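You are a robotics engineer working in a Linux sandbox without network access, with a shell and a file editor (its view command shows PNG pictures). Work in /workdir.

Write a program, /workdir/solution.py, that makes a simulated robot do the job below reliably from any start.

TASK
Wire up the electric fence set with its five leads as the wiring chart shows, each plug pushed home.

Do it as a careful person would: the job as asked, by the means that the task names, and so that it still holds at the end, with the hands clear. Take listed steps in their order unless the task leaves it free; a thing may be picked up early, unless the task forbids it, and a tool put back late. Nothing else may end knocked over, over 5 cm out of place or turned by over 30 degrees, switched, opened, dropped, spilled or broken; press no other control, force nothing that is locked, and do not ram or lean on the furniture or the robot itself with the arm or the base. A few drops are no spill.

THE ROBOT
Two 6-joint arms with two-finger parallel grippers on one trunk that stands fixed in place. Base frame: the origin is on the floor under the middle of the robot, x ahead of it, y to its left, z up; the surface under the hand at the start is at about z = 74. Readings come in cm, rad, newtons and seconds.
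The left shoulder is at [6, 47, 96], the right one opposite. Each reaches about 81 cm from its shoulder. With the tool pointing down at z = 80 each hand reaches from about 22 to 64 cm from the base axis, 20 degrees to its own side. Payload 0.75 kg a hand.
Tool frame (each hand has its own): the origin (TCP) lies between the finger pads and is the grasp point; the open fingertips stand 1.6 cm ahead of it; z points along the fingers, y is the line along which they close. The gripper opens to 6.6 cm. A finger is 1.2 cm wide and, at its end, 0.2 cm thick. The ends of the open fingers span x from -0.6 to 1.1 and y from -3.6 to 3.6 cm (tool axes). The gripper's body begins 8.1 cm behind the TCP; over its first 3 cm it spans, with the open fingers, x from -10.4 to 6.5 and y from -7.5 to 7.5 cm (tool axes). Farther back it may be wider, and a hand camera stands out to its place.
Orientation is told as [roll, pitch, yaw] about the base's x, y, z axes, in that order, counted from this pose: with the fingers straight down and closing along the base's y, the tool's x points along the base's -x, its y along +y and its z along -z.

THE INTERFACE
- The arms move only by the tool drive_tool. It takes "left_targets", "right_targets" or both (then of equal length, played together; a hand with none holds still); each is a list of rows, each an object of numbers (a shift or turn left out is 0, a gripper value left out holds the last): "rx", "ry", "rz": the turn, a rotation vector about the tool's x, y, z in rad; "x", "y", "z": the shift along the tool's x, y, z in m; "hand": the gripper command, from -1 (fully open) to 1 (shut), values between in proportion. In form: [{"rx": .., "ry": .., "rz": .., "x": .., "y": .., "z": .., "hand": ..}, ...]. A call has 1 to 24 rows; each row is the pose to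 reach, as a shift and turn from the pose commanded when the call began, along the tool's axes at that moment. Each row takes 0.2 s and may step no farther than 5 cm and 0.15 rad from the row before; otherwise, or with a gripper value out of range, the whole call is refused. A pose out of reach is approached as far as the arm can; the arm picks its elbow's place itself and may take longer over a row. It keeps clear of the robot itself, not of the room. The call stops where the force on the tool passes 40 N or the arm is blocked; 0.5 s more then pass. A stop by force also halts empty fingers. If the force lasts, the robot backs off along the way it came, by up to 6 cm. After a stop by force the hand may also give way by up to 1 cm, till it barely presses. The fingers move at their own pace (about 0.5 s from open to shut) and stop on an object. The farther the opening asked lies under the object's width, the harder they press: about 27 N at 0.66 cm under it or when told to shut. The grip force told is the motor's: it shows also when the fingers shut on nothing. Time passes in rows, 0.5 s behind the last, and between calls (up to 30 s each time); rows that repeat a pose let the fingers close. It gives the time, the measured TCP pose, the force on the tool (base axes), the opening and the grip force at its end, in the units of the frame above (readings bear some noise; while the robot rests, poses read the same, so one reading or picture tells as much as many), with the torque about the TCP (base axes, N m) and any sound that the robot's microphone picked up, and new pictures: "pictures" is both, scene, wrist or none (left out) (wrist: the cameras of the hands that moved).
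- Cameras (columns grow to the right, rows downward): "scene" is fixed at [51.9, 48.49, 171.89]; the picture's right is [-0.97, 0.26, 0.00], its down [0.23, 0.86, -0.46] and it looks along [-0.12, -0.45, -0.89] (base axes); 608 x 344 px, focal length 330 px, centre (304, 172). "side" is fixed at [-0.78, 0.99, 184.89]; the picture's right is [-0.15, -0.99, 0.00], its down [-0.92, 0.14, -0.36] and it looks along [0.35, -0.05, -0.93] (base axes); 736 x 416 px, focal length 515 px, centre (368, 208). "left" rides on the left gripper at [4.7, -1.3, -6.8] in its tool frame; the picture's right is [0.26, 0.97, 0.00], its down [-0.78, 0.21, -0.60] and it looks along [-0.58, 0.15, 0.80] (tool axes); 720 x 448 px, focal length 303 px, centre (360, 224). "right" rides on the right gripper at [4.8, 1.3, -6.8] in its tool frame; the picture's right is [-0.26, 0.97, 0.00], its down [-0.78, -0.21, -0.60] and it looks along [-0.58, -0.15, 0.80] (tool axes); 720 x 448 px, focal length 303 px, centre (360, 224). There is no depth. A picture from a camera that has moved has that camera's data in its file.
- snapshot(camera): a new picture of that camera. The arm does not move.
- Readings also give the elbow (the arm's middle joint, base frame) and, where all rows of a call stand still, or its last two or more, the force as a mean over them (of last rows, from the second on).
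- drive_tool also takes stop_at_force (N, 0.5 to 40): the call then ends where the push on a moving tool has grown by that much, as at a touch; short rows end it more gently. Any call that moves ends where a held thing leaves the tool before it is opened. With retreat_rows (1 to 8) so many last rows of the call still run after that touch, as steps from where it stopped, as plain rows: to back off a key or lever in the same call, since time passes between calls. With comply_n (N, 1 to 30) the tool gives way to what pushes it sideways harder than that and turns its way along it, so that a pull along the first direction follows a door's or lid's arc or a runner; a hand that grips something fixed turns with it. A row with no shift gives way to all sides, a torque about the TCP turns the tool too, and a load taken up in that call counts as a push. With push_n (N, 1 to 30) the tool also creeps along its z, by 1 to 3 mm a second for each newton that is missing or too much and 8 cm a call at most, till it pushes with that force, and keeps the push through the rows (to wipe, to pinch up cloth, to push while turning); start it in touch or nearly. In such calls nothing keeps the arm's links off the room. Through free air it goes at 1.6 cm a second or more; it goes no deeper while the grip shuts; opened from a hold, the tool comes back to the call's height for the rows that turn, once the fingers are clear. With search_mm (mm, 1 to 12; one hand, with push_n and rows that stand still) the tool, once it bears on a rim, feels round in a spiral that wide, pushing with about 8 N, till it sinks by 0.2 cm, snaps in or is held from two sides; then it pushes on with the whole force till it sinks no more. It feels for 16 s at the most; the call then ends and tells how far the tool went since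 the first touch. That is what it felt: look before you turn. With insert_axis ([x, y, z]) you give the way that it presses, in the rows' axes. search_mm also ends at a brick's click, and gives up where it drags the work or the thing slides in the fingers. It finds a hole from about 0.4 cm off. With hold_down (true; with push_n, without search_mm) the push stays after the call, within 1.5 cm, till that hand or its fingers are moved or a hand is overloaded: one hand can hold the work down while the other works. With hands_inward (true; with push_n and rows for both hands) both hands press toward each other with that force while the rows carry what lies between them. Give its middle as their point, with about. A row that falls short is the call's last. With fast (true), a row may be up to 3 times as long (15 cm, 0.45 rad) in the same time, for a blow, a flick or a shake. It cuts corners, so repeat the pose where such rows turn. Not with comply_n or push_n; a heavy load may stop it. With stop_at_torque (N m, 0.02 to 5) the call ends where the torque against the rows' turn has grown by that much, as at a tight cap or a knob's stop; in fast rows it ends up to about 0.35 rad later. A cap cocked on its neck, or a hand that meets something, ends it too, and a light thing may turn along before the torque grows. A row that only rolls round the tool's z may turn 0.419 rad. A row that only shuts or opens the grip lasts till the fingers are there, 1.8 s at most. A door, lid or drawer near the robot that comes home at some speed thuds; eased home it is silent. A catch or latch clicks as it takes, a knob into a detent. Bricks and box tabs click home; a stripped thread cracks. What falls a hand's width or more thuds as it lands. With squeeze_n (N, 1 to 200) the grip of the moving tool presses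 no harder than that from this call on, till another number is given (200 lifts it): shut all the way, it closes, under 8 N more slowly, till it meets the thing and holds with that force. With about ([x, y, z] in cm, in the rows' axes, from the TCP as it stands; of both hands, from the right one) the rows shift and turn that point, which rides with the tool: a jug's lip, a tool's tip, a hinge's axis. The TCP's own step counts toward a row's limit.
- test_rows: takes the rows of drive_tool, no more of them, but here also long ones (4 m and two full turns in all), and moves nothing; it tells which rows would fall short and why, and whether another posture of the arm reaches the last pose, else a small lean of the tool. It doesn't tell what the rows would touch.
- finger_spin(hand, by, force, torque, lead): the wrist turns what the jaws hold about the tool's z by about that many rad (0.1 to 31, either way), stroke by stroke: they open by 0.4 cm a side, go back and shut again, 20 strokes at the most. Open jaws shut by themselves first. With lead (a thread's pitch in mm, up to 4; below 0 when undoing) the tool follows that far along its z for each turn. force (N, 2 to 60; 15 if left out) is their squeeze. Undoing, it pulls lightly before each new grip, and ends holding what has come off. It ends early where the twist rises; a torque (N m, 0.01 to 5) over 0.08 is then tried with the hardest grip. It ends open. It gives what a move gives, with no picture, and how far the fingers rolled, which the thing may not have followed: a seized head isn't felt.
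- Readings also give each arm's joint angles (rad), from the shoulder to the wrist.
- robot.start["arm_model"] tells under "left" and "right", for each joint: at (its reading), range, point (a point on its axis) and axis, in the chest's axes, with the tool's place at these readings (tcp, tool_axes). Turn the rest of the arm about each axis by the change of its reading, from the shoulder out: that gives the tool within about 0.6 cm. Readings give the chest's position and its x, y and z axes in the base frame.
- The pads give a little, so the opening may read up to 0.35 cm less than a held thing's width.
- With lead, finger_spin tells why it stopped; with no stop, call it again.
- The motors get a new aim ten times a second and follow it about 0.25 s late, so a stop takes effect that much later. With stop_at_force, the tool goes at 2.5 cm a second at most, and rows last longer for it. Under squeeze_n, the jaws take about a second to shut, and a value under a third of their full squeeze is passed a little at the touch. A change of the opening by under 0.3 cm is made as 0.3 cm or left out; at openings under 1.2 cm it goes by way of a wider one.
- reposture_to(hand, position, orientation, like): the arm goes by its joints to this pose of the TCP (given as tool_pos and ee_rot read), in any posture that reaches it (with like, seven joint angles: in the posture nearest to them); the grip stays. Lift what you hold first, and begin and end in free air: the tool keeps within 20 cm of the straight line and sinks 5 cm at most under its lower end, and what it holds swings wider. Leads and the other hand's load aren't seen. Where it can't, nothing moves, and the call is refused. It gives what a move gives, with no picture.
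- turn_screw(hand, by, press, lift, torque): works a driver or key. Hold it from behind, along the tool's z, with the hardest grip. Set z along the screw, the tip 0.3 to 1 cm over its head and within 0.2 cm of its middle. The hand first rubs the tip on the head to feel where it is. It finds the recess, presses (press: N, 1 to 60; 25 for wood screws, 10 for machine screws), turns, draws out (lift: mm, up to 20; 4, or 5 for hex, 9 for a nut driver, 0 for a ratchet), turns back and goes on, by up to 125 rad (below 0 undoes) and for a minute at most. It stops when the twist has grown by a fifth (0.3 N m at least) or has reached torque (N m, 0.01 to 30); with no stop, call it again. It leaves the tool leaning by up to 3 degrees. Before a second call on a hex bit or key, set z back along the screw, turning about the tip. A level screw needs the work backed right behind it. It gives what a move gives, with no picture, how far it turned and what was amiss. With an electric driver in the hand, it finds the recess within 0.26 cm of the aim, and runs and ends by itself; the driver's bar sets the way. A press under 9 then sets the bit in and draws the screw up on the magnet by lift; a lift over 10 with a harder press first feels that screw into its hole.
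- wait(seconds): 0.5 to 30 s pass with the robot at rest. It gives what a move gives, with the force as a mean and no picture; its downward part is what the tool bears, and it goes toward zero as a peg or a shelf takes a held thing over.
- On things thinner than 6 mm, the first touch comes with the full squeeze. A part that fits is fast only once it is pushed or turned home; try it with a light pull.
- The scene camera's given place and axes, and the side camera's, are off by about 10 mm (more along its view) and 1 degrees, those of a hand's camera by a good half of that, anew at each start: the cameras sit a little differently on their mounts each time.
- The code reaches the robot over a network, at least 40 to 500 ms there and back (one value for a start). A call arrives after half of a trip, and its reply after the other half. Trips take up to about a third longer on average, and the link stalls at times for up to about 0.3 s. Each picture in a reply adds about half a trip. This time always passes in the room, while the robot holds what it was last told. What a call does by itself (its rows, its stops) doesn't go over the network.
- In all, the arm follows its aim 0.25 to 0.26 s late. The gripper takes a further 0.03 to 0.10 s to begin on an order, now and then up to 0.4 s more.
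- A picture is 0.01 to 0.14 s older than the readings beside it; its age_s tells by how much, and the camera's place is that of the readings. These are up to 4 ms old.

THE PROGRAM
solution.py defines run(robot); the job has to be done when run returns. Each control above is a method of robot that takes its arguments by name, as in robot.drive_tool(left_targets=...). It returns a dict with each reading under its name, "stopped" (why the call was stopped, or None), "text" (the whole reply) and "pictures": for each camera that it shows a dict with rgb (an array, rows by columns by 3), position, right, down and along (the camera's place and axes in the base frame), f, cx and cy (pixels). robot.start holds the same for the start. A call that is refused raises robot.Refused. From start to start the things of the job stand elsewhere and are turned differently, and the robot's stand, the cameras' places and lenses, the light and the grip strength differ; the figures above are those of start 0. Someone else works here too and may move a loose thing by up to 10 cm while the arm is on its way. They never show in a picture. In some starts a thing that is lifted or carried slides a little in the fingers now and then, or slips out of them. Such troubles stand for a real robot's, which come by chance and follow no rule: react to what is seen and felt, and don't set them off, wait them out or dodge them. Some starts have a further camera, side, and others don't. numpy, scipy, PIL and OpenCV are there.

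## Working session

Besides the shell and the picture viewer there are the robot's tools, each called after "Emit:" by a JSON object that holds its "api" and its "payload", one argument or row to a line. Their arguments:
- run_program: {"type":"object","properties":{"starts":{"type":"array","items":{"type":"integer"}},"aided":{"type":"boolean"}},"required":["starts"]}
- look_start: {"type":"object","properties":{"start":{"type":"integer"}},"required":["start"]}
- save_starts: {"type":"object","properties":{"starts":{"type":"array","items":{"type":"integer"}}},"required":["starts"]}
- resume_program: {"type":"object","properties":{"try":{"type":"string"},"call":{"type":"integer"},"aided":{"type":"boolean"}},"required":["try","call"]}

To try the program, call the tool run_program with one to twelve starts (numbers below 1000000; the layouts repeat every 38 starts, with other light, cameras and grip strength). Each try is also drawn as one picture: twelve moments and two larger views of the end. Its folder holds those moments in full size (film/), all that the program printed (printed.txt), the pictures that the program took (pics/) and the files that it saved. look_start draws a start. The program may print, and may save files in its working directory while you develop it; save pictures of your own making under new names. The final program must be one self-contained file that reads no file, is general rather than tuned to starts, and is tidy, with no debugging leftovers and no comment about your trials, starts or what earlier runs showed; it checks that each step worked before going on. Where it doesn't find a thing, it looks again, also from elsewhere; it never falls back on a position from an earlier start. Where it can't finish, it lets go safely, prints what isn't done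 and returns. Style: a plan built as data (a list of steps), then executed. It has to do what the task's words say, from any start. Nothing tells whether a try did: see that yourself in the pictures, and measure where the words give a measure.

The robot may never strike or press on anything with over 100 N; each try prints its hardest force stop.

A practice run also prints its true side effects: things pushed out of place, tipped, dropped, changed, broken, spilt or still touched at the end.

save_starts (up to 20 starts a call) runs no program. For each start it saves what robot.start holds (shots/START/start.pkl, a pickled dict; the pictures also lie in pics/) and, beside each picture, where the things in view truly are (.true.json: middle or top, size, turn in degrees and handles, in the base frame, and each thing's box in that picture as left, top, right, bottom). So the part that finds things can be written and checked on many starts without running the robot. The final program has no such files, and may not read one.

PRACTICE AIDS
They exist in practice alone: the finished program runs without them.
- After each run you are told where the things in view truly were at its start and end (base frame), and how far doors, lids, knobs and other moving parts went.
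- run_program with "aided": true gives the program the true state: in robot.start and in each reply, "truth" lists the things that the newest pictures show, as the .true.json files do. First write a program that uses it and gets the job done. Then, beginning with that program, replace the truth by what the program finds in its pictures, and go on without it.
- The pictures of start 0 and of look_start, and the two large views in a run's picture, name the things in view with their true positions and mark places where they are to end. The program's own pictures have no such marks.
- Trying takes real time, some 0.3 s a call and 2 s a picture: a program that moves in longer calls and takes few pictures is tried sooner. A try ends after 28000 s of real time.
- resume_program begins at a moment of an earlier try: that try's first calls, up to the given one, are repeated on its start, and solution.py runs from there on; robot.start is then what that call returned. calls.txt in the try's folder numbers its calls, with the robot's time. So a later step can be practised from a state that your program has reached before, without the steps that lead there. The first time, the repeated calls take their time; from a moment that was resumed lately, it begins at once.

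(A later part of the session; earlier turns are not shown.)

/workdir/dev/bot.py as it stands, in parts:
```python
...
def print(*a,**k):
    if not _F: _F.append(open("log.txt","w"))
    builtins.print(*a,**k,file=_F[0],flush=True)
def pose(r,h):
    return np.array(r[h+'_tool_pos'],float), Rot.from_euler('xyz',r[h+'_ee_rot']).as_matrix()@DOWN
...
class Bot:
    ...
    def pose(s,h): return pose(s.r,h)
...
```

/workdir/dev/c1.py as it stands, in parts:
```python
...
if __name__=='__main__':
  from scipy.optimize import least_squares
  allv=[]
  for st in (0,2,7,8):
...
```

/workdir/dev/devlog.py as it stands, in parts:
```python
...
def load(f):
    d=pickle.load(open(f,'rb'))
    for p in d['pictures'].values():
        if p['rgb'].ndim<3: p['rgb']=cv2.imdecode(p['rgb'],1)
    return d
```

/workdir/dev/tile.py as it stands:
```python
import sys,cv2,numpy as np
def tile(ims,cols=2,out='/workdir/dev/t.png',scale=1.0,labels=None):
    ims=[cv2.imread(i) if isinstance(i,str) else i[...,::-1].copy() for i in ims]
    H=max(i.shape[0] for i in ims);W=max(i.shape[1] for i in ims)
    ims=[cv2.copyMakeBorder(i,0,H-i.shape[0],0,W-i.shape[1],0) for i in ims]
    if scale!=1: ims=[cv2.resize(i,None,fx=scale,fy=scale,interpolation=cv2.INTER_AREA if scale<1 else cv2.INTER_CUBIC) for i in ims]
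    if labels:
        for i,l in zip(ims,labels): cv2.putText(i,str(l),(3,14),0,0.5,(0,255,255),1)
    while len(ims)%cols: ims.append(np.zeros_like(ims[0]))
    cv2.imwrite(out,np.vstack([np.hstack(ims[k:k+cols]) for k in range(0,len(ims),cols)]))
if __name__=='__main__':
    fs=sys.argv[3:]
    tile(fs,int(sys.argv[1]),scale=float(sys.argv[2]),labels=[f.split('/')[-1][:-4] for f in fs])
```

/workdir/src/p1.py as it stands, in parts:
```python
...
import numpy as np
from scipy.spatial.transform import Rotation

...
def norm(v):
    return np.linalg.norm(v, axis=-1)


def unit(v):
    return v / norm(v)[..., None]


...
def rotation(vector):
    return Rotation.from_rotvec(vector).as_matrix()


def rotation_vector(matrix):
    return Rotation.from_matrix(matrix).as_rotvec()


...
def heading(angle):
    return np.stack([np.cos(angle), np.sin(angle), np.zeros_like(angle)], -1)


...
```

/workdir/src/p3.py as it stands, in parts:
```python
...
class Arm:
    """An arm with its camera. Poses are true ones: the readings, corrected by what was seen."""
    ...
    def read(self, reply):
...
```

Emit:
{"api": "run_program", "payload": {
  "starts": [11,13,22,26,35,6],
  "aided": true
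}}

```text
start 11: the program ran to its end; ended at 24 s after 12 calls; force stops 0; side effects: none; picture: runs/020_start11/film.png
truly, at the start (base frame, cm): yellow lead middle [50.4, 10.6, 74.3]; yellow jack plug middle [49.4, 28.3, 74.7], turned -177.0 degrees; yellow jack plug middle [51.4, -7.1, 74.7], turned -177.0 degrees; blue lead middle [46.0, 9.1, 74.3]; blue jack plug middle [45.4, 26.7, 74.7], turned -178.0 degrees; blue jack plug middle [46.6, -8.6, 74.7], turned -178.0 degrees; black lead middle [35.2, -7.2, 74.3]; black jack plug middle [33.2, 6.8, 74.7], turned -172.0 degrees; black jack plug middle [37.3, -21.3, 74.7], turned -172.0 degrees; red lead middle [42.9, -31.6, 74.3]; red jack plug middle [42.2, -13.9, 74.7], turned -178.0 degrees; red jack plug middle [43.7, -49.2, 74.7], turned -178.0 degrees; green lead middle [51.4, -39.5, 74.3]; green jack plug middle [50.5, -21.9, 74.7], turned -177.0 degrees; green jack plug middle [52.4, -57.2, 74.7], turned -177.0 degrees
truly, at the end (base frame, cm): yellow lead middle [50.4, 10.6, 74.3]; yellow jack plug middle [49.4, 28.3, 74.7], turned -177.0 degrees; yellow jack plug middle [51.4, -7.1, 74.7], turned -177.0 degrees; blue lead middle [46.0, 9.1, 74.3]; blue jack plug middle [45.4, 26.7, 74.7], turned -178.0 degrees; blue jack plug middle [46.6, -8.6, 74.7], turned -178.0 degrees; black lead middle [35.2, -7.2, 74.3]; black jack plug middle [33.2, 6.8, 74.7], turned -172.0 degrees; black jack plug middle [37.3, -21.3, 74.7], turned -172.0 degrees; red lead middle [42.9, -31.6, 74.3]; red jack plug middle [42.2, -13.9, 74.7], turned -178.0 degrees; red jack plug middle [43.7, -49.2, 74.7], turned -178.0 degrees; green lead middle [51.4, -39.5, 74.3]; green jack plug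 middle [50.5, -21.9, 74.7], turned -177.0 degrees; green jack plug middle [52.4, -57.2, 74.7], turned -177.0 degrees

start 13: the program ran to its end; ended at 22 s after 12 calls; force stops 0; side effects: none; picture: runs/020_start13/film.png
truly, at the start (base frame, cm): yellow lead middle [30.9, 2.8, 74.3]; yellow jack plug middle [33.2, 20.3, 74.7], turned 173.0 degrees; yellow jack plug middle [28.6, -14.8, 74.7], turned 173.0 degrees; blue lead middle [42.9, 9.3, 74.3]; blue jack plug middle [39.3, 26.6, 74.7], turned -168.0 degrees; blue jack plug middle [46.4, -8.1, 74.7], turned -168.0 degrees; black lead middle [31.3, -16.2, 74.3]; black jack plug middle [31.6, -1.9, 74.7], turned 175.0 degrees; black jack plug middle [32.3, -30.3, 74.7], turned -175.0 degrees; red lead middle [36.6, -38.7, 74.3]; red jack plug middle [40.1, -21.3, 74.7], turned 168.0 degrees; red jack plug middle [33.1, -56.0, 74.7], turned 168.0 degrees; green lead middle [46.7, -41.5, 74.3]; green jack plug middle [46.6, -23.9, 74.7], turned -180.0 degrees; green jack plug middle [46.9, -59.3, 74.7], turned -180.0 degrees
truly, at the end (base frame, cm): yellow lead middle [30.9, 2.8, 74.3]; yellow jack plug middle [28.6, -14.8, 74.7], turned 173.0 degrees; blue lead middle [42.9, 9.3, 74.3]; blue jack plug middle [39.3, 26.6, 74.7], turned -168.0 degrees; blue jack plug middle [46.4, -8.1, 74.7], turned -168.0 degrees; black lead middle [31.3, -16.2, 74.3]; black jack plug middle [31.6, -1.9, 74.7], turned 175.0 degrees; black jack plug middle [32.3, -30.3, 74.7], turned -175.0 degrees; red lead middle [36.6, -38.7, 74.3]; red jack plug middle [40.1, -21.3, 74.7], turned 168.0 degrees; red jack plug middle [33.1, -56.0, 74.7], turned 168.0 degrees; green lead middle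 [46.7, -41.5, 74.3]; green jack plug middle [46.6, -23.9, 74.7], turned -180.0 degrees; green jack plug middle [46.9, -59.3, 74.7], turned -180.0 degrees

start 22: the program ran to its end; ended at 24 s after 12 calls; force stops 0; side effects: none; picture: runs/020_start22/film.png
truly, at the start (base frame, cm): yellow lead middle [38.7, 14.4, 74.3]; yellow jack plug middle [38.7, 32.1, 74.7], turned 180.0 degrees; yellow jack plug middle [38.7, -3.3, 74.7], turned 180.0 degrees; blue lead middle [31.4, 17.1, 74.3]; blue jack plug middle [27.7, 34.4, 74.7], turned -168.0 degrees; blue jack plug middle [35.1, -0.3, 74.7], turned -168.0 degrees; black lead middle [25.5, -7.3, 74.3]; black jack plug middle [27.1, 6.8, 74.7], turned 173.0 degrees; black jack plug middle [23.9, -21.4, 74.7], turned 173.0 degrees; red lead middle [41.2, -37.6, 74.4]; red jack plug middle [34.7, -21.4, 74.7], turned -151.0 degrees; red jack plug middle [43.5, -55.2, 74.7], turned -180.0 degrees; green lead middle [38.9, -33.7, 74.3]; green jack plug middle [39.8, -16.3, 74.7], turned -178.0 degrees; green jack plug middle [37.1, -51.1, 74.7], turned 176.0 degrees
truly, at the end (base frame, cm): yellow lead middle [38.7, 14.4, 74.3]; yellow jack plug middle [38.7, 32.1, 74.7], turned 180.0 degrees; yellow jack plug middle [38.7, -3.3, 74.7], turned 180.0 degrees; blue lead middle [31.4, 17.1, 74.3]; blue jack plug middle [27.7, 34.4, 74.7], turned -168.0 degrees; blue jack plug middle [35.1, -0.3, 74.7], turned -168.0 degrees; black lead middle [25.5, -7.3, 74.3]; black jack plug middle [23.9, -21.4, 74.7], turned 173.0 degrees; red lead middle [41.2, -37.6, 74.4]; red jack plug middle [34.7, -21.4, 74.7], turned -151.0 degrees; red jack plug middle [43.5, -55.2, 74.7], turned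 -180.0 degrees; green lead middle [38.9, -33.7, 74.3]; green jack plug middle [39.8, -16.3, 74.7], turned -178.0 degrees; green jack plug middle [37.1, -51.1, 74.7], turned 176.0 degrees

start 26: the program ran to its end; ended at 23 s after 12 calls; force stops 0; side effects: none; picture: runs/020_start26/film.png
truly, at the start (base frame, cm): yellow lead middle [43.2, 17.7, 74.3]; yellow jack plug middle [43.9, 35.4, 74.7], turned 178.0 degrees; yellow jack plug middle [42.6, 0.0, 74.7], turned 178.0 degrees; blue lead middle [28.4, 11.3, 74.3]; blue jack plug middle [27.5, 28.9, 74.7], turned -177.0 degrees; blue jack plug middle [29.3, -6.4, 74.7], turned -177.0 degrees; black lead middle [32.1, -13.9, 74.3]; black jack plug middle [34.9, 0.0, 74.7], turned 168.0 degrees; black jack plug middle [29.2, -27.8, 74.7], turned 168.0 degrees; red lead middle [37.9, -34.2, 74.3]; red jack plug middle [39.3, -16.5, 74.7], turned 176.0 degrees; red jack plug middle [36.6, -51.8, 74.7], turned 176.0 degrees; green lead middle [43.0, -26.7, 74.3]; green jack plug middle [43.5, -9.0, 74.7], turned 178.0 degrees; green jack plug middle [42.4, -44.4, 74.7], turned 178.0 degrees
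truly, at the end (base frame, cm): yellow lead middle [43.2, 17.7, 74.3]; yellow jack plug middle [43.9, 35.4, 74.7], turned 178.0 degrees; yellow jack plug middle [42.6, 0.0, 74.7], turned 178.0 degrees; blue lead middle [28.4, 11.3, 74.3]; blue jack plug middle [27.5, 28.9, 74.7], turned -177.0 degrees; blue jack plug middle [29.3, -6.4, 74.7], turned -177.0 degrees; black lead middle [32.1, -13.9, 74.3]; black jack plug middle [34.9, 0.0, 74.7], turned 168.0 degrees; black jack plug middle [29.2, -27.8, 74.7], turned 168.0 degrees; red lead middle [37.9, -34.2, 74.3]; red jack plug middle [39.3, -16.5, 74.7], turned 176.0 degrees; red jack plug middle [36.6, -51.8, 74.7], turned 176.0 degrees; green lead middle [43.0, -26.7, 74.3]; green jack plug middle [43.5, -9.0, 74.7], turned 178.0 degrees; green jack plug middle [42.4, -44.4, 74.7], turned 178.0 degrees

start 35: the program ran to its end; ended at 27 s after 12 calls; force stops 0; side effects: none; picture: runs/020_start35/film.png
truly, at the start (base frame, cm): yellow lead middle [37.7, 25.6, 74.3]; yellow jack plug middle [38.8, 43.3, 74.7], turned 176.0 degrees; yellow jack plug middle [36.6, 8.0, 74.7], turned 176.0 degrees; blue lead middle [22.6, 20.9, 74.3]; blue jack plug middle [23.1, 38.5, 74.7], turned 178.0 degrees; blue jack plug middle [22.0, 3.2, 74.7], turned 178.0 degrees; black lead middle [27.8, -5.1, 74.3]; black jack plug middle [28.2, 9.1, 74.7], turned 178.0 degrees; black jack plug middle [27.4, -19.3, 74.7], turned 178.0 degrees; red lead middle [29.1, -19.1, 74.3]; red jack plug middle [32.3, -1.7, 74.7], turned 169.0 degrees; red jack plug middle [25.9, -36.5, 74.7], turned 169.0 degrees; green lead middle [40.3, -16.8, 74.3]; green jack plug middle [41.5, 0.9, 74.7], turned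 176.0 degrees; green jack plug middle [39.1, -34.4, 74.7], turned 176.0 degrees; wiring chart middle [68.4, 9.7, 87.4], turned -91.0 degrees
truly, at the end (base frame, cm): yellow lead middle [37.7, 25.6, 74.3]; yellow jack plug middle [38.8, 43.3, 74.7], turned 176.0 degrees; yellow jack plug middle [36.6, 8.0, 74.7], turned 176.0 degrees; blue lead middle [22.6, 20.9, 74.3]; blue jack plug middle [23.1, 38.5, 74.7], turned 178.0 degrees; blue jack plug middle [22.0, 3.2, 74.7], turned 178.0 degrees; black lead middle [27.8, -5.1, 74.3]; black jack plug middle [28.2, 9.1, 74.7], turned 178.0 degrees; black jack plug middle [27.4, -19.3, 74.7], turned 178.0 degrees; red lead middle [29.1, -19.1, 74.3]; red jack plug middle [32.3, -1.7, 74.7], turned 169.0 degrees; red jack plug middle [25.9, -36.5, 74.7], turned 169.0 degrees; green lead middle [40.3, -16.8, 74.3]; green jack plug middle [41.5, 0.9, 74.7], turned 176.0 degrees; green jack plug middle [39.1, -34.4, 74.7], turned 176.0 degrees

start 6: the program ran to its end; ended at 30 s after 12 calls; force stops 0; side effects: none; picture: runs/020_start6/film.png
truly, at the start (base frame, cm): yellow lead middle [41.4, 7.6, 74.3]; yellow jack plug middle [42.8, 25.2, 74.7], turned 175.0 degrees; yellow jack plug middle [40.1, -10.1, 74.7], turned 175.0 degrees; blue lead middle [35.2, 8.4, 74.3]; blue jack plug middle [34.8, 26.1, 74.7], turned -179.0 degrees; blue jack plug middle [35.7, -9.3, 74.7], turned -179.0 degrees; black lead middle [28.9, -26.8, 74.3]; black jack plug middle [30.5, -12.7, 74.7], turned 174.0 degrees; black jack plug middle [27.4, -40.9, 74.7], turned 174.0 degrees; red lead middle [34.7, -45.7, 74.4]; red jack plug middle [34.8, -27.9, 74.7], turned 178.0 degrees; red jack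 plug middle [34.9, -63.4, 74.7], turned -180.0 degrees; green lead middle [36.1, -42.2, 74.3]; green jack plug middle [41.0, -25.6, 74.7], turned 172.0 degrees; green jack plug middle [29.4, -58.4, 74.7], turned 161.0 degrees
truly, at the end (base frame, cm): yellow lead middle [41.4, 7.6, 74.3]; yellow jack plug middle [42.8, 25.2, 74.7], turned 175.0 degrees; yellow jack plug middle [40.1, -10.1, 74.7], turned 175.0 degrees; blue lead middle [35.2, 8.4, 74.3]; blue jack plug middle [34.8, 26.1, 74.7], turned -179.0 degrees; blue jack plug middle [35.7, -9.3, 74.7], turned -179.0 degrees; black lead middle [28.9, -26.8, 74.3]; black jack plug middle [30.5, -12.7, 74.7], turned 174.0 degrees; black jack plug middle [27.4, -40.9, 74.7], turned 174.0 degrees; red lead middle [34.7, -45.7, 74.4]; red jack plug middle [34.8, -27.9, 74.7], turned 178.0 degrees; red jack plug middle [34.9, -63.4, 74.7], turned -180.0 degrees; green lead middle [36.1, -42.2, 74.3]; green jack plug middle [41.0, -25.6, 74.7], turned 172.0 degrees; green jack plug middle [29.4, -58.4, 74.7], turned 161.0 degrees
```

```bash
cd /workdir; python - <<'E'
import sys; sys.path.insert(0,'dev')
from tile import tile; from devlog import load
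ims=[]
for s in [11,22,35]:
  for n,h in ((1,'right'),(2,'right'),(7,'left'),(8,'left')):
    d=load(f'runs/020_start{s}/d/{n:04d}.pkl'); ims.append(d['pictures'][h]['rgb'][110:300,200:520])
    if s==11:
        import numpy as np; from bot import pose
        p,R=pose(d,h); c=d['pictures'][h]; print(d[h+'_gripper_width'],np.round(R.T@(c['position']-p),3),np.round(np.array([c['right'],c['down'],c['along']])@R,3).tolist(),c['f'],c['cx'],c['cy'],c.keys())
tile(ims,4,scale=1.4)
E
```

```text
6.61 [ 4.87  1.33 -6.74] [[-0.255, 0.967, -0.0], [-0.776, -0.205, -0.597], [-0.577, -0.152, 0.802]] 302.6 360.0 224.0 dict_keys(['position', 'right', 'down', 'along', 'f', 'cx', 'cy', 'age_s', 'rgb'])
1.3 [ 4.86  1.35 -6.75] [[-0.256, 0.967, -0.0], [-0.776, -0.205, -0.597], [-0.577, -0.153, 0.803]] 302.6 360.0 224.0 dict_keys(['position', 'right', 'down', 'along', 'f', 'cx', 'cy', 'age_s', 'rgb'])
6.61 [ 4.74 -1.32 -6.76] [[0.256, 0.967, -0.0], [-0.776, 0.205, -0.597], [-0.577, 0.153, 0.802]] 302.6 360.0 224.0 dict_keys(['position', 'right', 'down', 'along', 'f', 'cx', 'cy', 'age_s', 'rgb'])
1.25 [ 4.71 -1.33 -6.75] [[0.257, 0.967, -0.0], [-0.776, 0.206, -0.597], [-0.577, 0.153, 0.802]] 302.6 360.0 224.0 dict_keys(['position', 'right', 'down', 'along', 'f', 'cx', 'cy', 'age_s', 'rgb'])
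```

View /workdir/dev/t.png

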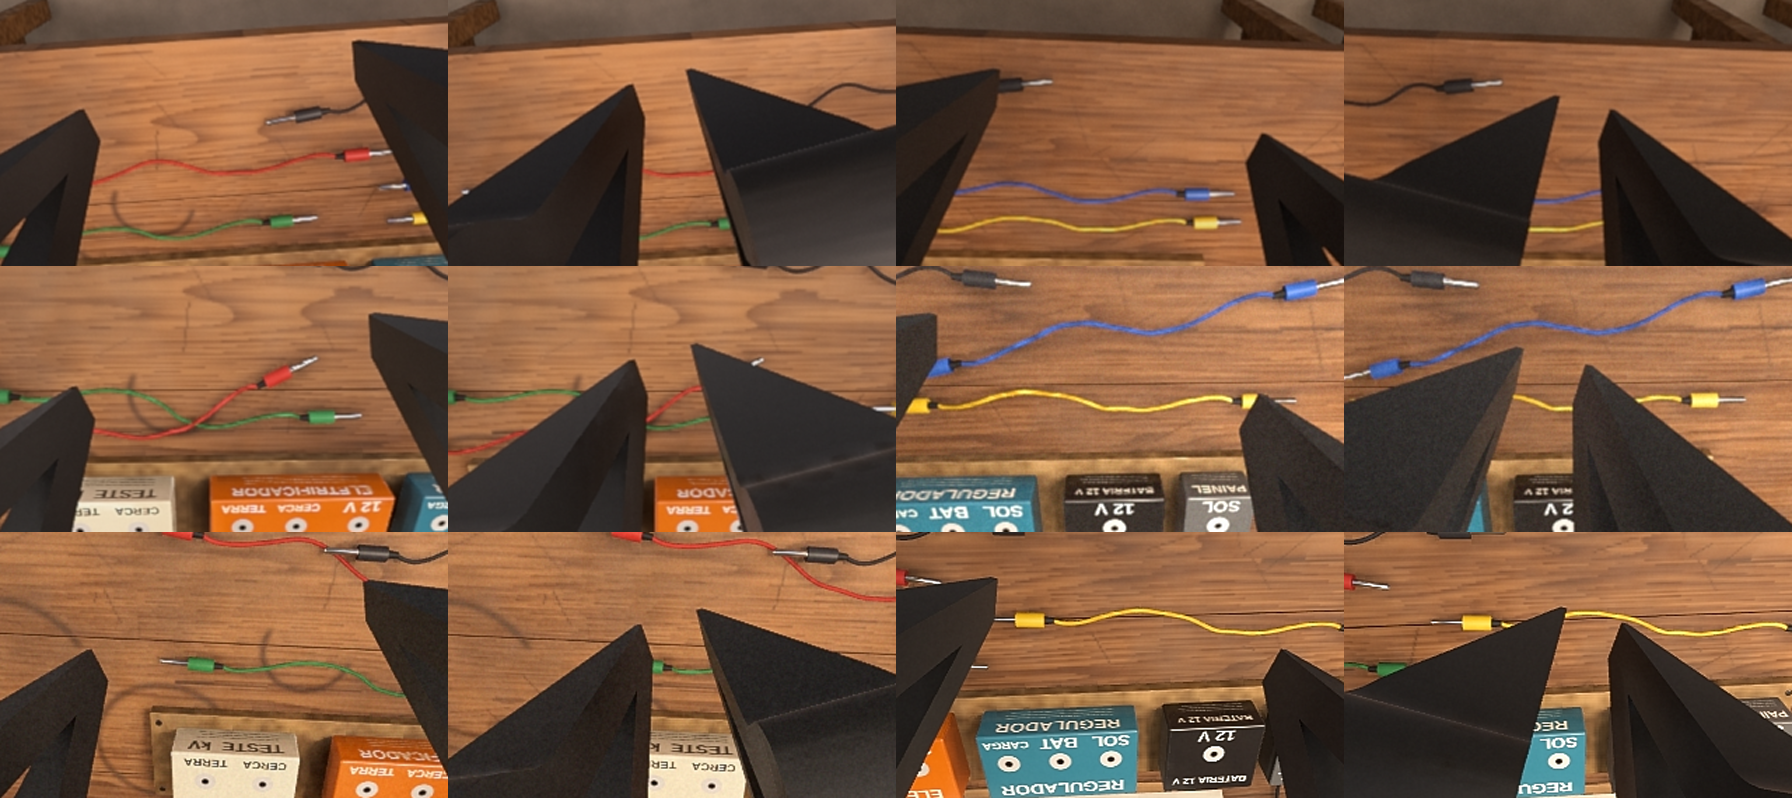

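```bash
cd /workdir; cat > src/p2.py <<'E'
# ------------------------------------------------------------------- pictures and outline fitting


class View:
    """One picture of a hand camera, placed in the base frame."""

    def __init__(self, picture, arm):
        given = np.array([picture["right"], picture["down"], picture["along"]], float).T
        self.tool_place, self.tool_axes, self.opening = arm.place, arm.axes, arm.opening
        self.axes = arm.twist @ Rotation.from_matrix(given).as_matrix()
        self.place = (arm.place + arm.twist @ (np.array(picture["position"]) - arm.place)
                      + arm.axes @ arm.mount)
        self.focal = picture["f"]
        self.centre = np.array([picture["cx"], picture["cy"]]) - 0.5
        self.image = cv2.GaussianBlur(picture["rgb"].astype(np.float32), (0, 0), 0.7)
        self.size = np.array(self.image.shape[1::-1])
        self.edge_maps = {}

    def project(self, points):
        local = (points - self.place) @ self.axes
        return local[..., :2] / np.maximum(local[..., 2:], 0.5) * self.focal + self.centre

    def inside(self, pixels):
        return ((pixels >= 1) & (pixels <= self.size - 2)).all(-1)

    @staticmethod
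    def sample(image, pixels):
        flat = pixels.reshape(-1, pixels.shape[-2], 2).astype(np.float32)
        values = cv2.remap(image, flat[..., 0], flat[..., 1], cv2.INTER_LINEAR,
                           borderMode=cv2.BORDER_REPLICATE)
        return values.reshape(pixels.shape[:-1] + image.shape[2:])

    def plan_view(self, height, low, high, step):
        """The picture as a map of a level plane: colours, their places, and which are in view."""
        x, y = np.meshgrid(np.arange(low[0], high[0], step), np.arange(low[1], high[1], step),
                           indexing="ij")
        places = np.dstack([x, y, np.full(x.shape, height)])
        pixels = self.project(places)
        return self.sample(self.image, pixels), places, self.inside(pixels)

    def outline(self, points, tangents):
        """Pixels and normals of outline points."""
        pixels = self.project(points)
        along = unit(self.project(points + 0.01 * tangents) - pixels + 1e-9)
        return pixels, np.stack([along[..., 1], -along[..., 0]], -1)

    def support(self, outline, blur=0.7):
        """For each outline point, how well an edge of its direction shows there (-1 to 1)."""
        if blur not in self.edge_maps:
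            gx, gy = (cv2.Sobel(self.image, -1, *order) / 8 for order in ((1, 0), (0, 1)))
            xx, xy, yy = (gx * gx).sum(2), (gx * gy).sum(2), (gy * gy).sum(2)
            doubled = np.dstack([xx - yy, 2 * xy]) / (xx + yy + 64)[..., None]
            self.edge_maps[blur] = cv2.GaussianBlur(doubled, (0, 0), blur)
        pixels, normals = self.outline(*outline)
        found, nx, ny = self.sample(self.edge_maps[blur], pixels), normals[..., 0], normals[..., 1]
        agreement = found[..., 0] * (nx * nx - ny * ny) + found[..., 1] * 2 * nx * ny
        return agreement * self.inside(pixels)

    def nearest_edges(self, pixels, normals, reach):
        """Offset and strength of the best edge across each outline point."""
        offsets = np.arange(-reach - 1, reach + 1.01, 0.25)
        profile = self.sample(self.image, pixels[:, None] + offsets[:, None] * normals[:, None])
        strength, offsets = norm(profile[:, 4:] - profile[:, :-4]), offsets[2:-2]
        middle = strength[:, 1:-1]
        peak = (middle >= strength[:, 2:]) & (middle > strength[:, :-2])
        merit = np.sqrt(middle) * peak * np.exp(-0.5 * (offsets[1:-1] / reach) ** 2)
        rows, best = np.arange(len(pixels)), np.clip(merit.argmax(1) + 1, 2, len(offsets) - 3)
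        before, top, after = (strength[rows, best + k] for k in (-2, 0, 2))
        fine = np.clip(0.5 * (before - after) / np.minimum(before - 2 * top + after, -1e-3), -1, 1)
        return offsets[best] + 0.5 * fine, top * (merit.max(1) > 0) * self.inside(pixels)


def search_outline(views, model, spread, count=500, seed=0):
    """Coarse search for the parameters at which model(parameters, view) lies on edges."""
    random, spread = np.random.default_rng(seed), np.array(spread)
    trials = random.normal(0, 1, (3 * count, len(spread))) * spread
    trials[0] = 0
    for blur in (3, 2, 2, 1.5, 1, 1, 0.7):
        merit = np.mean([view.support(model(trials, view), blur).mean(-1) for view in views], 0)
        merit -= 0.004 * ((trials / spread) ** 2).sum(1)
        best = trials[np.argsort(-merit)[:count // 20]]
        one, other = best[random.integers(len(best), size=(2, count))]
        trials = (best.repeat(20, 0) + 0.5 * (one - other) * random.random((count, 1))
                  + random.normal(0, 0.02, one.shape) * spread)
        trials[0] = best[0]
    return trials[0]


def fit_outline(views, model, start, spread, reaches=(4, 3, 2, 2, 1.5, 1.5)):
    """Robust fit of a model's outline to the edges near it. Gives parameters and their support."""
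    values, prior = np.array(start, float), 1 / np.array(spread) ** 2
    for reach in reaches:
        offsets, strengths, slopes = [], [], []
        for view in views:
            points, tangents = model(values + 1e-4 * np.eye(len(values) + 1, len(values)), view)
            pixels, normals = view.outline(points[-1], tangents[-1])
            offset, strength = view.nearest_edges(pixels, normals, reach)
            offsets.append(offset)
            strengths.append(strength)
            slopes.append(((view.project(points[:-1]) - pixels) * normals).sum(-1).T / 1e-4)
        offset, strength, slope = map(np.concatenate, (offsets, strengths, slopes))
        step = np.zeros(len(values))
        for power in (1, 1, 2, 2, 2, 2):
            miss = (offset - slope @ step) / (reach / 4)
            weight = strength**2 / (strength**2 + 100) / (1 + miss**2) ** power / 0.4**2
            step = np.linalg.solve(slope.T @ (weight[:, None] * slope) + np.diag(prior),
                                   slope.T @ (weight * offset) - prior * values)
        values = values + step
    return values, np.mean([view.support(model(values[None], view)).mean() for view in views])


# ------------------------------------------------------------------------------ camera and fingers

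FINGER = np.array([0.6, 0.0, 0.2, 0.2, 0.2, 0.3])


def finger_outline(view, shift, shape=None):
    """The outline of both fingertips, as a camera sees it that sits off by shift (tool axes)."""
    half_width, inset, thickness, inner_taper, outer_taper, back_taper = FINGER if shape is None else shape
    camera = (view.place - view.tool_place) @ view.tool_axes
    edges = []
    for side in (-1, 1):
        face = view.opening / 2 + inset
        corner = np.array([half_width, side * face, 1.6])
        edges.append((corner + [0, side * thickness, 0], 3 * np.array([outer_taper, side * back_taper, -1])))
        facing_camera = face - side * camera[1]
        if facing_camera > 1.2:
            edges.append((corner, [-2 * half_width, 0, 0]))
            edges.append((corner * [-1, 1, 1], 3 * np.array([-inner_taper, 0, -1])))
        elif facing_camera < -0.3:
            edges.append((corner, 3 * np.array([inner_taper, 0, -1])))
    share = np.linspace(0.08, 0.92, 14)[:, None]
    points = np.vstack([start + share * run for start, run in edges])
    tangents = np.vstack([np.tile(run, (len(share), 1)) for _, run in edges]) @ view.tool_axes.T
    points = view.tool_place + (points - shift[:, None]) @ view.tool_axes.T
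    return points, np.broadcast_to(tangents, points.shape)


def find_camera_mount(views):
    """Where the camera truly sits, from the fingertips at several openings."""
    def model(shift, view):
        return finger_outline(view, shift)
    spread = (0.35, 0.35, 0.45)
    return fit_outline(views, model, search_outline(views, model, spread), spread)


E
cat > dev/dv.py <<'E'
import sys; sys.path.insert(0,'/workdir/dev'); sys.path.insert(0,'/workdir')
import numpy as np, cv2, glob, pickle, types, time
from devlog import load; from tile import tile
def module(*parts):
    m=types.ModuleType('S'); sys.modules['S']=m; src=''.join(open(f'/workdir/src/{p}.py').read() for p in parts)
    m.log_call=lambda *a:None; m.log=lambda *a:None; exec(compile(src,'S','exec'),m.__dict__); return m
def getarm(S,d,h=None,twist=None,mount=None):
    if isinstance(d,str): d=load(d)
    h=h or d['side']; a=S.Arm(types.SimpleNamespace(start=d),h)
    a.twist=d.get('twist',np.eye(3)) if twist is None else twist; a.mount=d.get('mount',np.zeros(3)) if mount is None else mount; return a
def getview(S,d,**k): return getarm(S,d,**k).view()
def draw(v,pts,box=None,k=3,pad=20):
    U=np.vstack([v.project(np.reshape(p,(-1,3))) for p in pts])
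    if box is None: box=[max(0,int(U[:,0].min())-pad),max(0,int(U[:,1].min())-pad),max(30,int(U[:,0].max())+pad),max(30,int(U[:,1].max())+pad)]
    im=cv2.resize(v.image.astype(np.uint8)[box[1]:box[3],box[0]:box[2]],None,fx=k,fy=k,interpolation=cv2.INTER_CUBIC)
    for u in U: cv2.circle(im,tuple(np.round(((u-box[:2]+0.5)*k-0.5)*4).astype(int).tolist()),5,(255,0,255),-1,cv2.LINE_AA,2)
    return im
E
cat > dev/c3.py <<'E'
from dv import *
from scipy.optimize import minimize
S=module('p1','p2','p3')
sets=[[getview(S,f'/workdir/runs/020_start{s}/d/{n:04d}.pkl') for n in ns] for s in (11,13,22,26,35,6) for ns in((1,2),(7,8))]
M=[S.find_camera_mount(v) for v in sets]; print(np.array([np.r_[m[0],m[1]] for m in M]).T)
for it in range(4):
    D=[]
    for vs,m in zip(sets,M):
        def model(x,v):
            o=[S.finger_outline(v,r[None,:3]+m[0],S.FINGER+r[3:]) for r in x]; return np.vstack([a[0] for a in o]),np.vstack([a[1] for a in o])
        x,s=S.fit_outline(vs,model,np.zeros(9),[.3]*3+[.1]*6,(12,8,6,4,3,2,2)); D.append(np.r_[x,s])
    D=np.array(D); S.FINGER=S.FINGER+np.median(D[:,3:9],0); print(np.round(S.FINGER,3),D[:,3:9].std(0),D[:,9].mean())
    M=[S.find_camera_mount(v) for v in sets]
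A=np.array([np.r_[m[0],m[1]] for m in M]); print(A.T,A.mean(0))
tile([draw(v,[S.finger_outline(v,m[0][None])[0]],[140,110,560,300],1) for vs,m in list(zip(sets,M))[:6] for v in vs],4)
E
cd dev; time python c3.py
```

```text
[[-0.12  0.47 -0.75  0.19 -0.12 -0.38 -0.31 -0.88  0.18 -0.25 -0.55 -0.16]
 [ 0.09 -0.39  0.09  0.46  0.12  0.47  0.42  0.54 -0.14 -0.4   0.32  0.34]
 [-0.9  -0.71  0.76  0.25  0.02  0.74  0.26  0.56 -0.66 -0.25  0.35  0.23]
 [ 0.49  0.41  0.37  0.49  0.42  0.44  0.37  0.47  0.44  0.38  0.35  0.39]]
[0.49 0.01 0.19 0.1  0.2  0.44] [0.03 0.03 0.09 0.05 0.01 0.02] 0.7030090846269244
[0.48 0.02 0.18 0.1  0.2  0.45] [0.03 0.03 0.09 0.03 0.01 0.02] 0.7141649394031097
[0.48 0.02 0.19 0.1  0.2  0.45] [0.03 0.03 0.09 0.03 0.01 0.02] 0.7149755495061001
[0.48 0.02 0.18 0.1  0.2  0.45] [0.03 0.03 0.09 0.03 0.01 0.02] 0.7139598098915348
[[-0.14  0.49 -0.68  0.32 -0.07 -0.37 -0.26 -0.76  0.23 -0.22 -0.59 -0.05]
 [ 0.07 -0.35  0.1   0.43  0.1   0.46  0.44  0.51 -0.15 -0.39  0.32  0.29]
 [-0.9  -0.67  0.62 -0.06 -0.14  0.69  0.22  0.31 -0.8  -0.42  0.3  -0.07]
 [ 0.79  0.71  0.67  0.76  0.68  0.68  0.66  0.72  0.73  0.59  0.69  0.7 ]] [-0.18  0.15 -0.08  0.7 ]
real	0m8.627s
user	0m8.396s
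sys	0m0.403s
```

View /workdir/dev/t.png

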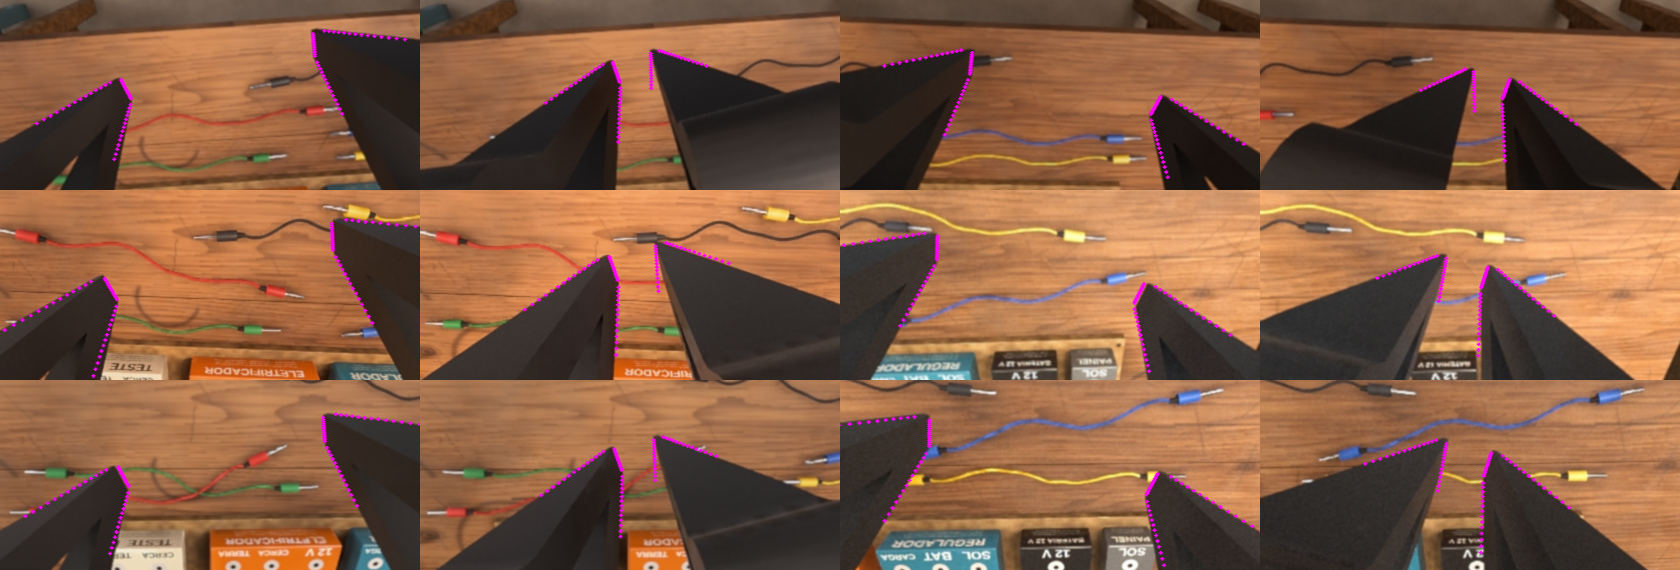

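```bash
cd /workdir; python - <<'E'
s=open('src/p2.py').read()
s=s.replace("FINGER = np.array([0.6, 0.0, 0.2, 0.2, 0.2, 0.3])","FINGER = np.array([0.5, 0.02, 0.18, 0.1, 0.45, 0.3])")
s=s.replace("edges.append((corner, 3 * np.array([inner_taper, 0, -1])))","edges.append((corner, 3 * np.array([outer_taper, 0, -1])))")
open('src/p2.py','w').write(s)
E
cd dev; python c3.py; cat > c4.py <<'E'
from dv import *
S=module('p1','p2','p3'); S.FINGER=np.array(eval(sys.argv[1]))
A=[]
for s in range(38):
    d=pickle.load(open(f'/workdir/shots/{s}/start.pkl','rb'))
    for h in('left','right'):
        m=S.find_camera_mount([getview(S,d,h=h)]); A.append(np.r_[m[0],m[1]])
A=np.array(A); ok=A[:,3]>0.5; print(ok.sum(),A[ok].mean(0),A[ok].std(0),abs(A[ok]).max(0), A[0::2][ok[0::2]].mean(0),A[1::2][ok[1::2]].mean(0)); print(A[:2])
E
python c4.py "[0.48,0.02,0.18,0.1,0.47,0.32]"
```

```text
[[ 0.02  0.62 -0.7   0.36 -0.07 -0.33 -0.19 -0.77  0.25 -0.23 -0.6  -0.06]
 [ 0.1  -0.36  0.1   0.41  0.11  0.46  0.43  0.51 -0.18 -0.39  0.32  0.3 ]
 [-0.96 -0.68  0.62  0.1  -0.    0.7   0.22  0.47 -0.62 -0.43  0.3  -0.07]
 [ 0.5   0.48  0.52  0.61  0.51  0.52  0.51  0.42  0.48  0.47  0.49  0.49]]
[0.47 0.02 0.19 0.12 0.39 0.37] [0.04 0.04 0.11 0.05 0.13 0.2 ] 0.6317960918798936
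[0.46 0.02 0.2  0.12 0.21 0.44] [0.03 0.03 0.1  0.05 0.07 0.03] 0.6757112928421322
[0.47 0.02 0.19 0.13 0.2  0.44] [0.03 0.03 0.1  0.05 0.01 0.02] 0.7010067205222463
[0.47 0.03 0.18 0.13 0.2  0.45] [0.03 0.03 0.1  0.05 0.01 0.02] 0.7014129078227325
[[-0.15  0.48 -0.69  0.32 -0.07 -0.38 -0.26 -0.77  0.23 -0.22 -0.6  -0.06]
 [ 0.07 -0.35  0.09  0.43  0.1   0.46  0.44  0.51 -0.15 -0.39  0.32  0.3 ]
 [-0.91 -0.66  0.62 -0.09 -0.15  0.68  0.2   0.3  -0.83 -0.44  0.29 -0.08]
 [ 0.78  0.7   0.67  0.78  0.67  0.69  0.66  0.72  0.72  0.57  0.68  0.71]] [-0.18  0.15 -0.09  0.7 ]
57 [-0.25  0.01 -0.04  0.57] [0.44 0.31 0.53 0.04] [1.39 0.9  1.45 0.67] [-0.19  0.01 -0.1   0.57] [-0.31  0.01  0.02  0.57]
[[-0.28 -0.09 -0.03  0.54]
 [-0.7   0.31  0.63  0.49]]
```

```bash
cd /workdir; python - <<'E'
s=open('src/p2.py').read()
a=s.index("FINGER = np.array"); b=s.index("def find_camera_mount")
s=s[:a]+'''FINGER = np.array([0.47, 0.02, 0.18, 0.2, 0.1, 0.45])


def finger_outline(view, shift, shape=None):
    """The outline of both fingertips, as a camera sees it that sits off by shift (tool axes)."""
    half_width, inset, thickness, taper, inner_slope, outer_slope = FINGER if shape is None else shape
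    camera = (view.place - view.tool_place) @ view.tool_axes
    edges = []
    for side in (-1, 1):
        face = view.opening / 2 + inset
        near, far = (np.array([0.25 + k * half_width, side * face, 1.6]) for k in (1, -1))
        edges.append((near + [0, side * thickness, 0], 3 * np.array([taper, side * outer_slope, -1])))
        if side * camera[1] < 0 or view.opening > 5:
            edges += [(near, far - near), (far, 3 * np.array([-taper, side * inner_slope, -1]))]
    share = np.linspace(0.08, 0.92, 14)[:, None]
    points = np.vstack([start + share * run for start, run in edges])
    tangents = np.vstack([np.tile(run, (len(share), 1)) for _, run in edges]) @ view.tool_axes.T
    points = view.tool_place + (points - shift[:, None]) @ view.tool_axes.T
    return points, np.broadcast_to(tangents, points.shape)


'''+s[b:].replace("(0.35, 0.35, 0.45)","(0.45, 0.35, 0.55)")
open('src/p2.py','w').write(s)
E
cd dev; python c3.py
```

```text
[[ 0.11  0.73 -0.45  0.55  0.13 -0.13 -0.02 -0.52  0.47  0.02 -0.35  0.18]
 [ 0.1  -0.35  0.08  0.42  0.12  0.46  0.44  0.51 -0.15 -0.39  0.32  0.3 ]
 [-0.96 -0.66  0.63 -0.06 -0.03  0.69  0.22  0.32 -0.81 -0.42  0.3  -0.07]
 [ 0.72  0.65  0.63  0.69  0.65  0.64  0.64  0.6   0.66  0.61  0.66  0.65]]
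[ 0.49 -0.02  0.26  0.21  0.05  0.44] [0.03 0.03 0.11 0.02 0.01 0.04] 0.8241487047049598
[ 0.48 -0.02  0.27  0.21  0.05  0.44] [0.03 0.03 0.11 0.03 0.01 0.05] 0.824766608999091
[ 0.48 -0.02  0.27  0.21  0.05  0.44] [0.03 0.03 0.11 0.03 0.01 0.05] 0.8257718273368003
[ 0.48 -0.02  0.27  0.21  0.05  0.44] [0.03 0.03 0.11 0.03 0.01 0.05] 0.8251193425435753
[[ 0.12  0.78 -0.48  0.52  0.14 -0.12 -0.02 -0.57  0.42 -0.03 -0.37  0.18]
 [ 0.08 -0.39  0.1   0.4   0.1   0.47  0.42  0.52 -0.16 -0.38  0.33  0.31]
 [-0.84 -0.66  0.85  0.15  0.06  0.78  0.31  0.56 -0.58 -0.18  0.48  0.03]
 [ 0.89  0.83  0.74  0.87  0.82  0.62  0.81  0.75  0.85  0.76  0.77  0.7 ]] [0.05 0.15 0.08 0.78]
```

```bash
cd /workdir; python - <<'E'
s=open('src/p2.py').read()
a=s.index("FINGER = np.array")
s=s[:a]+'''FINGER_END, FINGER_MIDDLE, FINGER_HALF_WIDTH = 1.6, 0.25, 0.48  # tool z and x of a fingertip


def finger_outline(shift, view):
    """The outline of both fingertips for a camera that sits off by shift (tool axes)."""
    camera = (view.place - view.tool_place) @ view.tool_axes
    edges = []
    for side in (-1, 1):
        near, far = (np.array([FINGER_MIDDLE + k * FINGER_HALF_WIDTH,
                               side * (view.opening / 2 - 0.02), FINGER_END]) for k in (1, -1))
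        edges.append((near + [0, side * 0.26, 0], np.array([0.63, side * 1.32, -3])))
        if side * camera[1] < 0 or view.opening > 5:
            edges += [(near, far - near), (far, np.array([-0.63, side * 0.15, -3]))]
    share = np.linspace(0.08, 0.92, 14)[:, None]
    points = np.vstack([start + share * run for start, run in edges])
    tangents = np.vstack([np.tile(run, (len(share), 1)) for _, run in edges]) @ view.tool_axes.T
    points = view.tool_place + (points - shift[:, None]) @ view.tool_axes.T
    return points, np.broadcast_to(tangents, points.shape)


def find_camera_mount(views):
    """Where the camera truly sits, from the fingertips at several openings, and the support."""
    spread = (0.45, 0.35, 0.55)
    return fit_outline(views, finger_outline, search_outline(views, finger_outline, spread), spread)


# ------------------------------------------------------------------------------------ the board

TABLE, SOCKET_TOP = 74.0, 80.3
RING_RADIUS, HOLE_RADIUS = 1.1, 0.365
# The sockets from the robot's left to its right: name, distance along the row, and the warmth
# (red less blue, over their sum) of the box that carries it.
SOCKETS = [
    ("PAINEL SOL", 0.0, 0.05), ("BATERIA 12 V", 10.5, 0.05),
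    ("REGULADOR SOL", 21.3, -0.45), ("REGULADOR BAT", 26.5, -0.45), ("REGULADOR CARGA", 31.7, -0.45),
    ("ELETRIFICADOR 12 V", 40.8, 0.7), ("ELETRIFICADOR CERCA", 47.5, 0.7),
    ("ELETRIFICADOR TERRA", 53.2, 0.7), ("TESTE CERCA", 64.0, 0.12), ("TESTE TERRA", 70.0, 0.12),
]
SOCKET_NAMES, ROW, BOX_WARMTH = (np.array(column) for column in zip(*SOCKETS))


def socket_row(board):
    """The sockets' places for a board at (x, y of the first socket, turn)."""
    return np.array([board[0], board[1], SOCKET_TOP]) + np.outer(ROW, heading(board[2] - np.pi / 2))


def find_dark_dots(view):
    """Places, strengths and box warmth of what looks like a socket's hole from above."""
    colours, places, seen = view.plan_view(SOCKET_TOP, (42, -62), (70, 45), 0.1)
    grey = cv2.GaussianBlur((colours.min(2) + colours.mean(2)) / 2, (0, 0), 0.8)
    reach = norm(np.moveaxis(np.mgrid[-12:13, -12:13], 0, -1))
    ring = ((reach > 6.5) & (reach < 8.5)).astype(np.uint8)
    low, high = cv2.erode(grey, ring), cv2.dilate(grey, ring)
    merit = (low - grey - 0.5 * (high - low)) / (high + 30) * seen
    peaks = np.argwhere((merit == cv2.dilate(merit, np.ones((15, 15)))) & (merit > 0.06))
    peaks = peaks[np.argsort(-merit[tuple(peaks.T)])[:16]]
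    spots = places[tuple(peaks.T)]
    if not len(spots):
        return spots, np.zeros(0), np.zeros(0)
    around = spots[:, None] + 1.6 * heading(np.linspace(0, 2 * np.pi, 16, endpoint=False))
    red, _, blue = np.median(view.sample(view.image, view.project(around)), 1).T
    return spots, merit[tuple(peaks.T)], (red - blue) / (red + blue + 20)


def identify_sockets(view):
    """Which socket shows at which pixel, from the row's spacing and the boxes' colours."""
    spots, merit, warmth = find_dark_dots(view)
    vote = np.minimum(merit / 0.25, 1) * (0.2 + np.exp(-((warmth - BOX_WARMTH[:, None]) / 0.3) ** 2))
    best, found = 3.5, {}
    for a, b in itertools.permutations(spots, 2):
        if a[1] - b[1] < 8 or abs(a[0] - b[0]) > 0.2 * (a[1] - b[1]):
            continue
        for i, j in itertools.combinations(range(len(ROW)), 2):
            stretch = np.log(norm(a - b) / (ROW[j] - ROW[i]))
            if abs(stretch) > 0.2:
                continue
            miss = norm((a + np.outer((ROW - ROW[i]) / (ROW[j] - ROW[i]), b - a))[:, None] - spots)
            total = (np.exp(-0.5 * (miss / 0.6) ** 2) * vote).max(1).sum() - 20 * stretch**2
            if total > best:
                best = total
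                found = {k: view.project(spots[row.argmin()])
                         for k, row in enumerate(miss) if row.min() < 1.1}
    return found


def fit_board(sightings):
    """The board's place and each arm's twist, from (side, view, sockets seen in it)."""
    sides = sorted({side for side, _, _ in sightings})

    def misses(values):
        row, twists = socket_row(values[:3]), values[3:3 + 3 * len(sides)].reshape(-1, 3)
        slack = values[3 + 3 * len(sides):].reshape(-1, 6)
        result = [values[2:3] / 0.02, twists.ravel() / 0.05, (slack / ([0.3] * 3 + [0.01] * 3)).ravel()]
        for (side, view, seen), own in zip(sightings, slack):
            turn = rotation(twists[sides.index(side)] + own[3:])
            places = view.tool_place + (row[list(seen)] - view.tool_place - own[:3]) @ turn
            result.append((view.project(places) - list(seen.values())).ravel())
        return np.concatenate(result)

    start = np.r_[53, 27, np.zeros(1 + 3 * len(sides) + 6 * len(sightings))]
    values = least_squares(misses, least_squares(misses, start).x, loss="soft_l1", f_scale=2).x
    return values[:3], {side: rotation(values[3 + 3 * k:6 + 3 * k]) for k, side in enumerate(sides)}


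'''
open('src/p2.py','w').write(s)
s=open('src/p1.py').read()
s=s.replace("from scipy.spatial","from scipy.optimize import least_squares\nfrom scipy.spatial")
open('src/p1.py','w').write(s)
E
cat > dev/c5.py <<'E'
from dv import *
S=module('p1','p2','p3')
out={}
for s in (11,13,22,26,35,6):
    D={n:load(f'/workdir/runs/020_start{s}/d/{n:04d}.pkl') for n in (1,2,3,4,5,7,8,9,10,11)}
    mount={h:S.find_camera_mount([getview(S,D[n]) for n in ns])[0] for h,ns in(('right',(1,2)),('left',(7,8)))}
    sight=[];t=time.time()
    for n,d in D.items():
        v=getview(S,d,mount=mount[d['side']]); f=S.identify_sockets(v)
        if f: sight.append((d['side'],v,f))
    board,tw=S.fit_board(sight)
    print(s,[h[0]+''.join(map(str,f)) for h,v,f in sight],board*[1,1,57.3],{h:np.degrees(S.rotation_vector(t)) for h,t in tw.items()},'%.1fs'%(time.time()-t))
    out[s]=(mount,board,tw)
pickle.dump(out,open('/tmp/cal.pkl','wb'))
print(D[3]['truth'][:3])
E
cd dev; python c5.py
```

```text
11 ['r3456789', 'r234789', 'r23456789', 'l0123', 'l567', 'l23456', 'l012345'] [60.13 22.66  0.26] {'left': array([-0.7 , -1.3 ,  2.79]), 'right': array([ 4.28, -1.29, -2.94])} 0.6s
13 ['r345678', 'r23456789', 'r23456789', 'l01234', 'l012345', 'l01234'] [55.16 22.64 -0.07] {'left': array([ 1.16, -2.99,  0.46]), 'right': array([ 0.52, -1.54,  1.42])} 0.5s
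22 ['r456789', 'r12347', 'r23456789', 'r3456789', 'l01234', 'l01567', 'l012345', 'l01234'] [50.19 27.29  0.41] {'left': array([ 0.03, -0.69,  0.64]), 'right': array([ 4.43, -1.23,  1.37])} 0.5s
26 ['r56789', 'r23456789', 'r3456789', 'l012345', 'l012345'] [55.2  27.36  0.03] {'left': array([ 0.36, -0.06, -2.8 ]), 'right': array([-2.59, -2.44,  0.07])} 0.4s
35 ['r26789', 'r456789', 'r56789', 'l1234', 'l0567', 'l01234567', 'l0123456'] [50.04 37.79 -0.22] {'left': array([ 2.49, -4.26,  0.19]), 'right': array([-0.92, -0.26,  1.34])} 0.5s
6 ['r34567', 'r689', 'r123456789', 'r23456789', 'l2345', 'l01234'] [50.11 17.82  0.18] {'left': array([ 1.98, -5.04,  2.17]), 'right': array([ 1.16, -0.13,  3.01])} 0.5s
[{'name': 'yellow lead', 'centre': [41.4, 7.6, 74.3], 'corners': [[40.3, -7.0, 74.7], [42.6, 22.1, 74.7], [42.6, 22.1, 74.7], [40.3, -7.0, 74.7]], 'top_z': 74.7}, {'name': 'yellow jack plug', 'centre': [42.8, 25.2, 74.7], 'size': [1.4, 1.4, 6.6], 'yaw': 175.0, 'tilt': 90, 'foot_top_z': [74.0, 75.4]}, {'name': 'yellow jack plug', 'centre': [40.1, -10.1, 74.7], 'size': [1.4, 1.4, 6.6], 'yaw': 175.0, 'tilt': 90, 'foot_top_z': [74.0, 75.4]}]
```

```bash
cd /workdir; cat > dev/c6.py <<'E'
from dv import *
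S=module('p1','p2','p3'); cal=pickle.load(open('/tmp/cal.pkl','rb'))
ims={c:[] for c in('yellow','blue','black','red','green')}; col={c:[] for c in ims}
for s,(mount,board,tw) in cal.items():
    for n in (2,3,4,8,9,10):
        d=load(f'/workdir/runs/020_start{s}/d/{n:04d}.pkl'); h=d['side']; v=getview(S,d,mount=mount[h],twist=tw[h])
        im,X,ok=v.plan_view(74.7,(20,-65),(board[0]-6,45),0.5); w=im[ok]; w=w[w.sum(1)>150]
        if len(w)<50: continue
        wood=np.median(w,0)
        for t in d['truth']:
            if 'plug' not in t['name']: continue
            c=np.array(t['centre']); u=v.project(c)
            if not v.inside(u) or u[1]>170: continue
            k=t['name'].split()[0]; im,X,ok=v.plan_view(74.7,c[:2]-[2.5,4.5],c[:2]+[2.5,4.45],0.1)
            ims[k].append(im.astype(np.uint8)[:50,:90]); b=cv2.blur(im,(15,7)); l=np.log((b+8)/(wood+8))[12:38,25:65].reshape(-1,3)
            i=np.argmax(np.linalg.norm(l-l.mean(1,keepdims=True)*(0.7 if k!='black' else 0),axis=1)); col[k].append(np.r_[l[i],b[12:38,25:65].reshape(-1,3)[i],wood])
for k in col: print(k,len(col[k]),np.median(col[k],0),np.std(col[k],0)[:3])
tile([i for k in ims for i in (ims[k]*2)[:20]],10,scale=1.8)
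E
cd dev; python c6.py
```

```text
yellow 25 [  0.22   0.42  -0.14 211.64 166.51  58.45 177.35 125.58  84.98] [0.14 0.19 0.48]
blue 27 [ -0.7    0.     0.81  85.88 119.33 194.46 172.92 117.02  81.16] [0.12 0.08 0.07]
black 30 [ -0.82  -0.64  -0.36  76.42  62.71  58.09 172.92 117.21  81.01] [0.13 0.13 0.14]
red 25 [  0.1   -0.54  -0.39 203.18  63.9   52.2  172.92 117.02  81.26] [0.11 0.18 0.2 ]
green 24 [ -0.7    0.23   0.04  85.89 150.85  88.05 177.33 123.63  85.02] [0.11 0.11 0.12]
```

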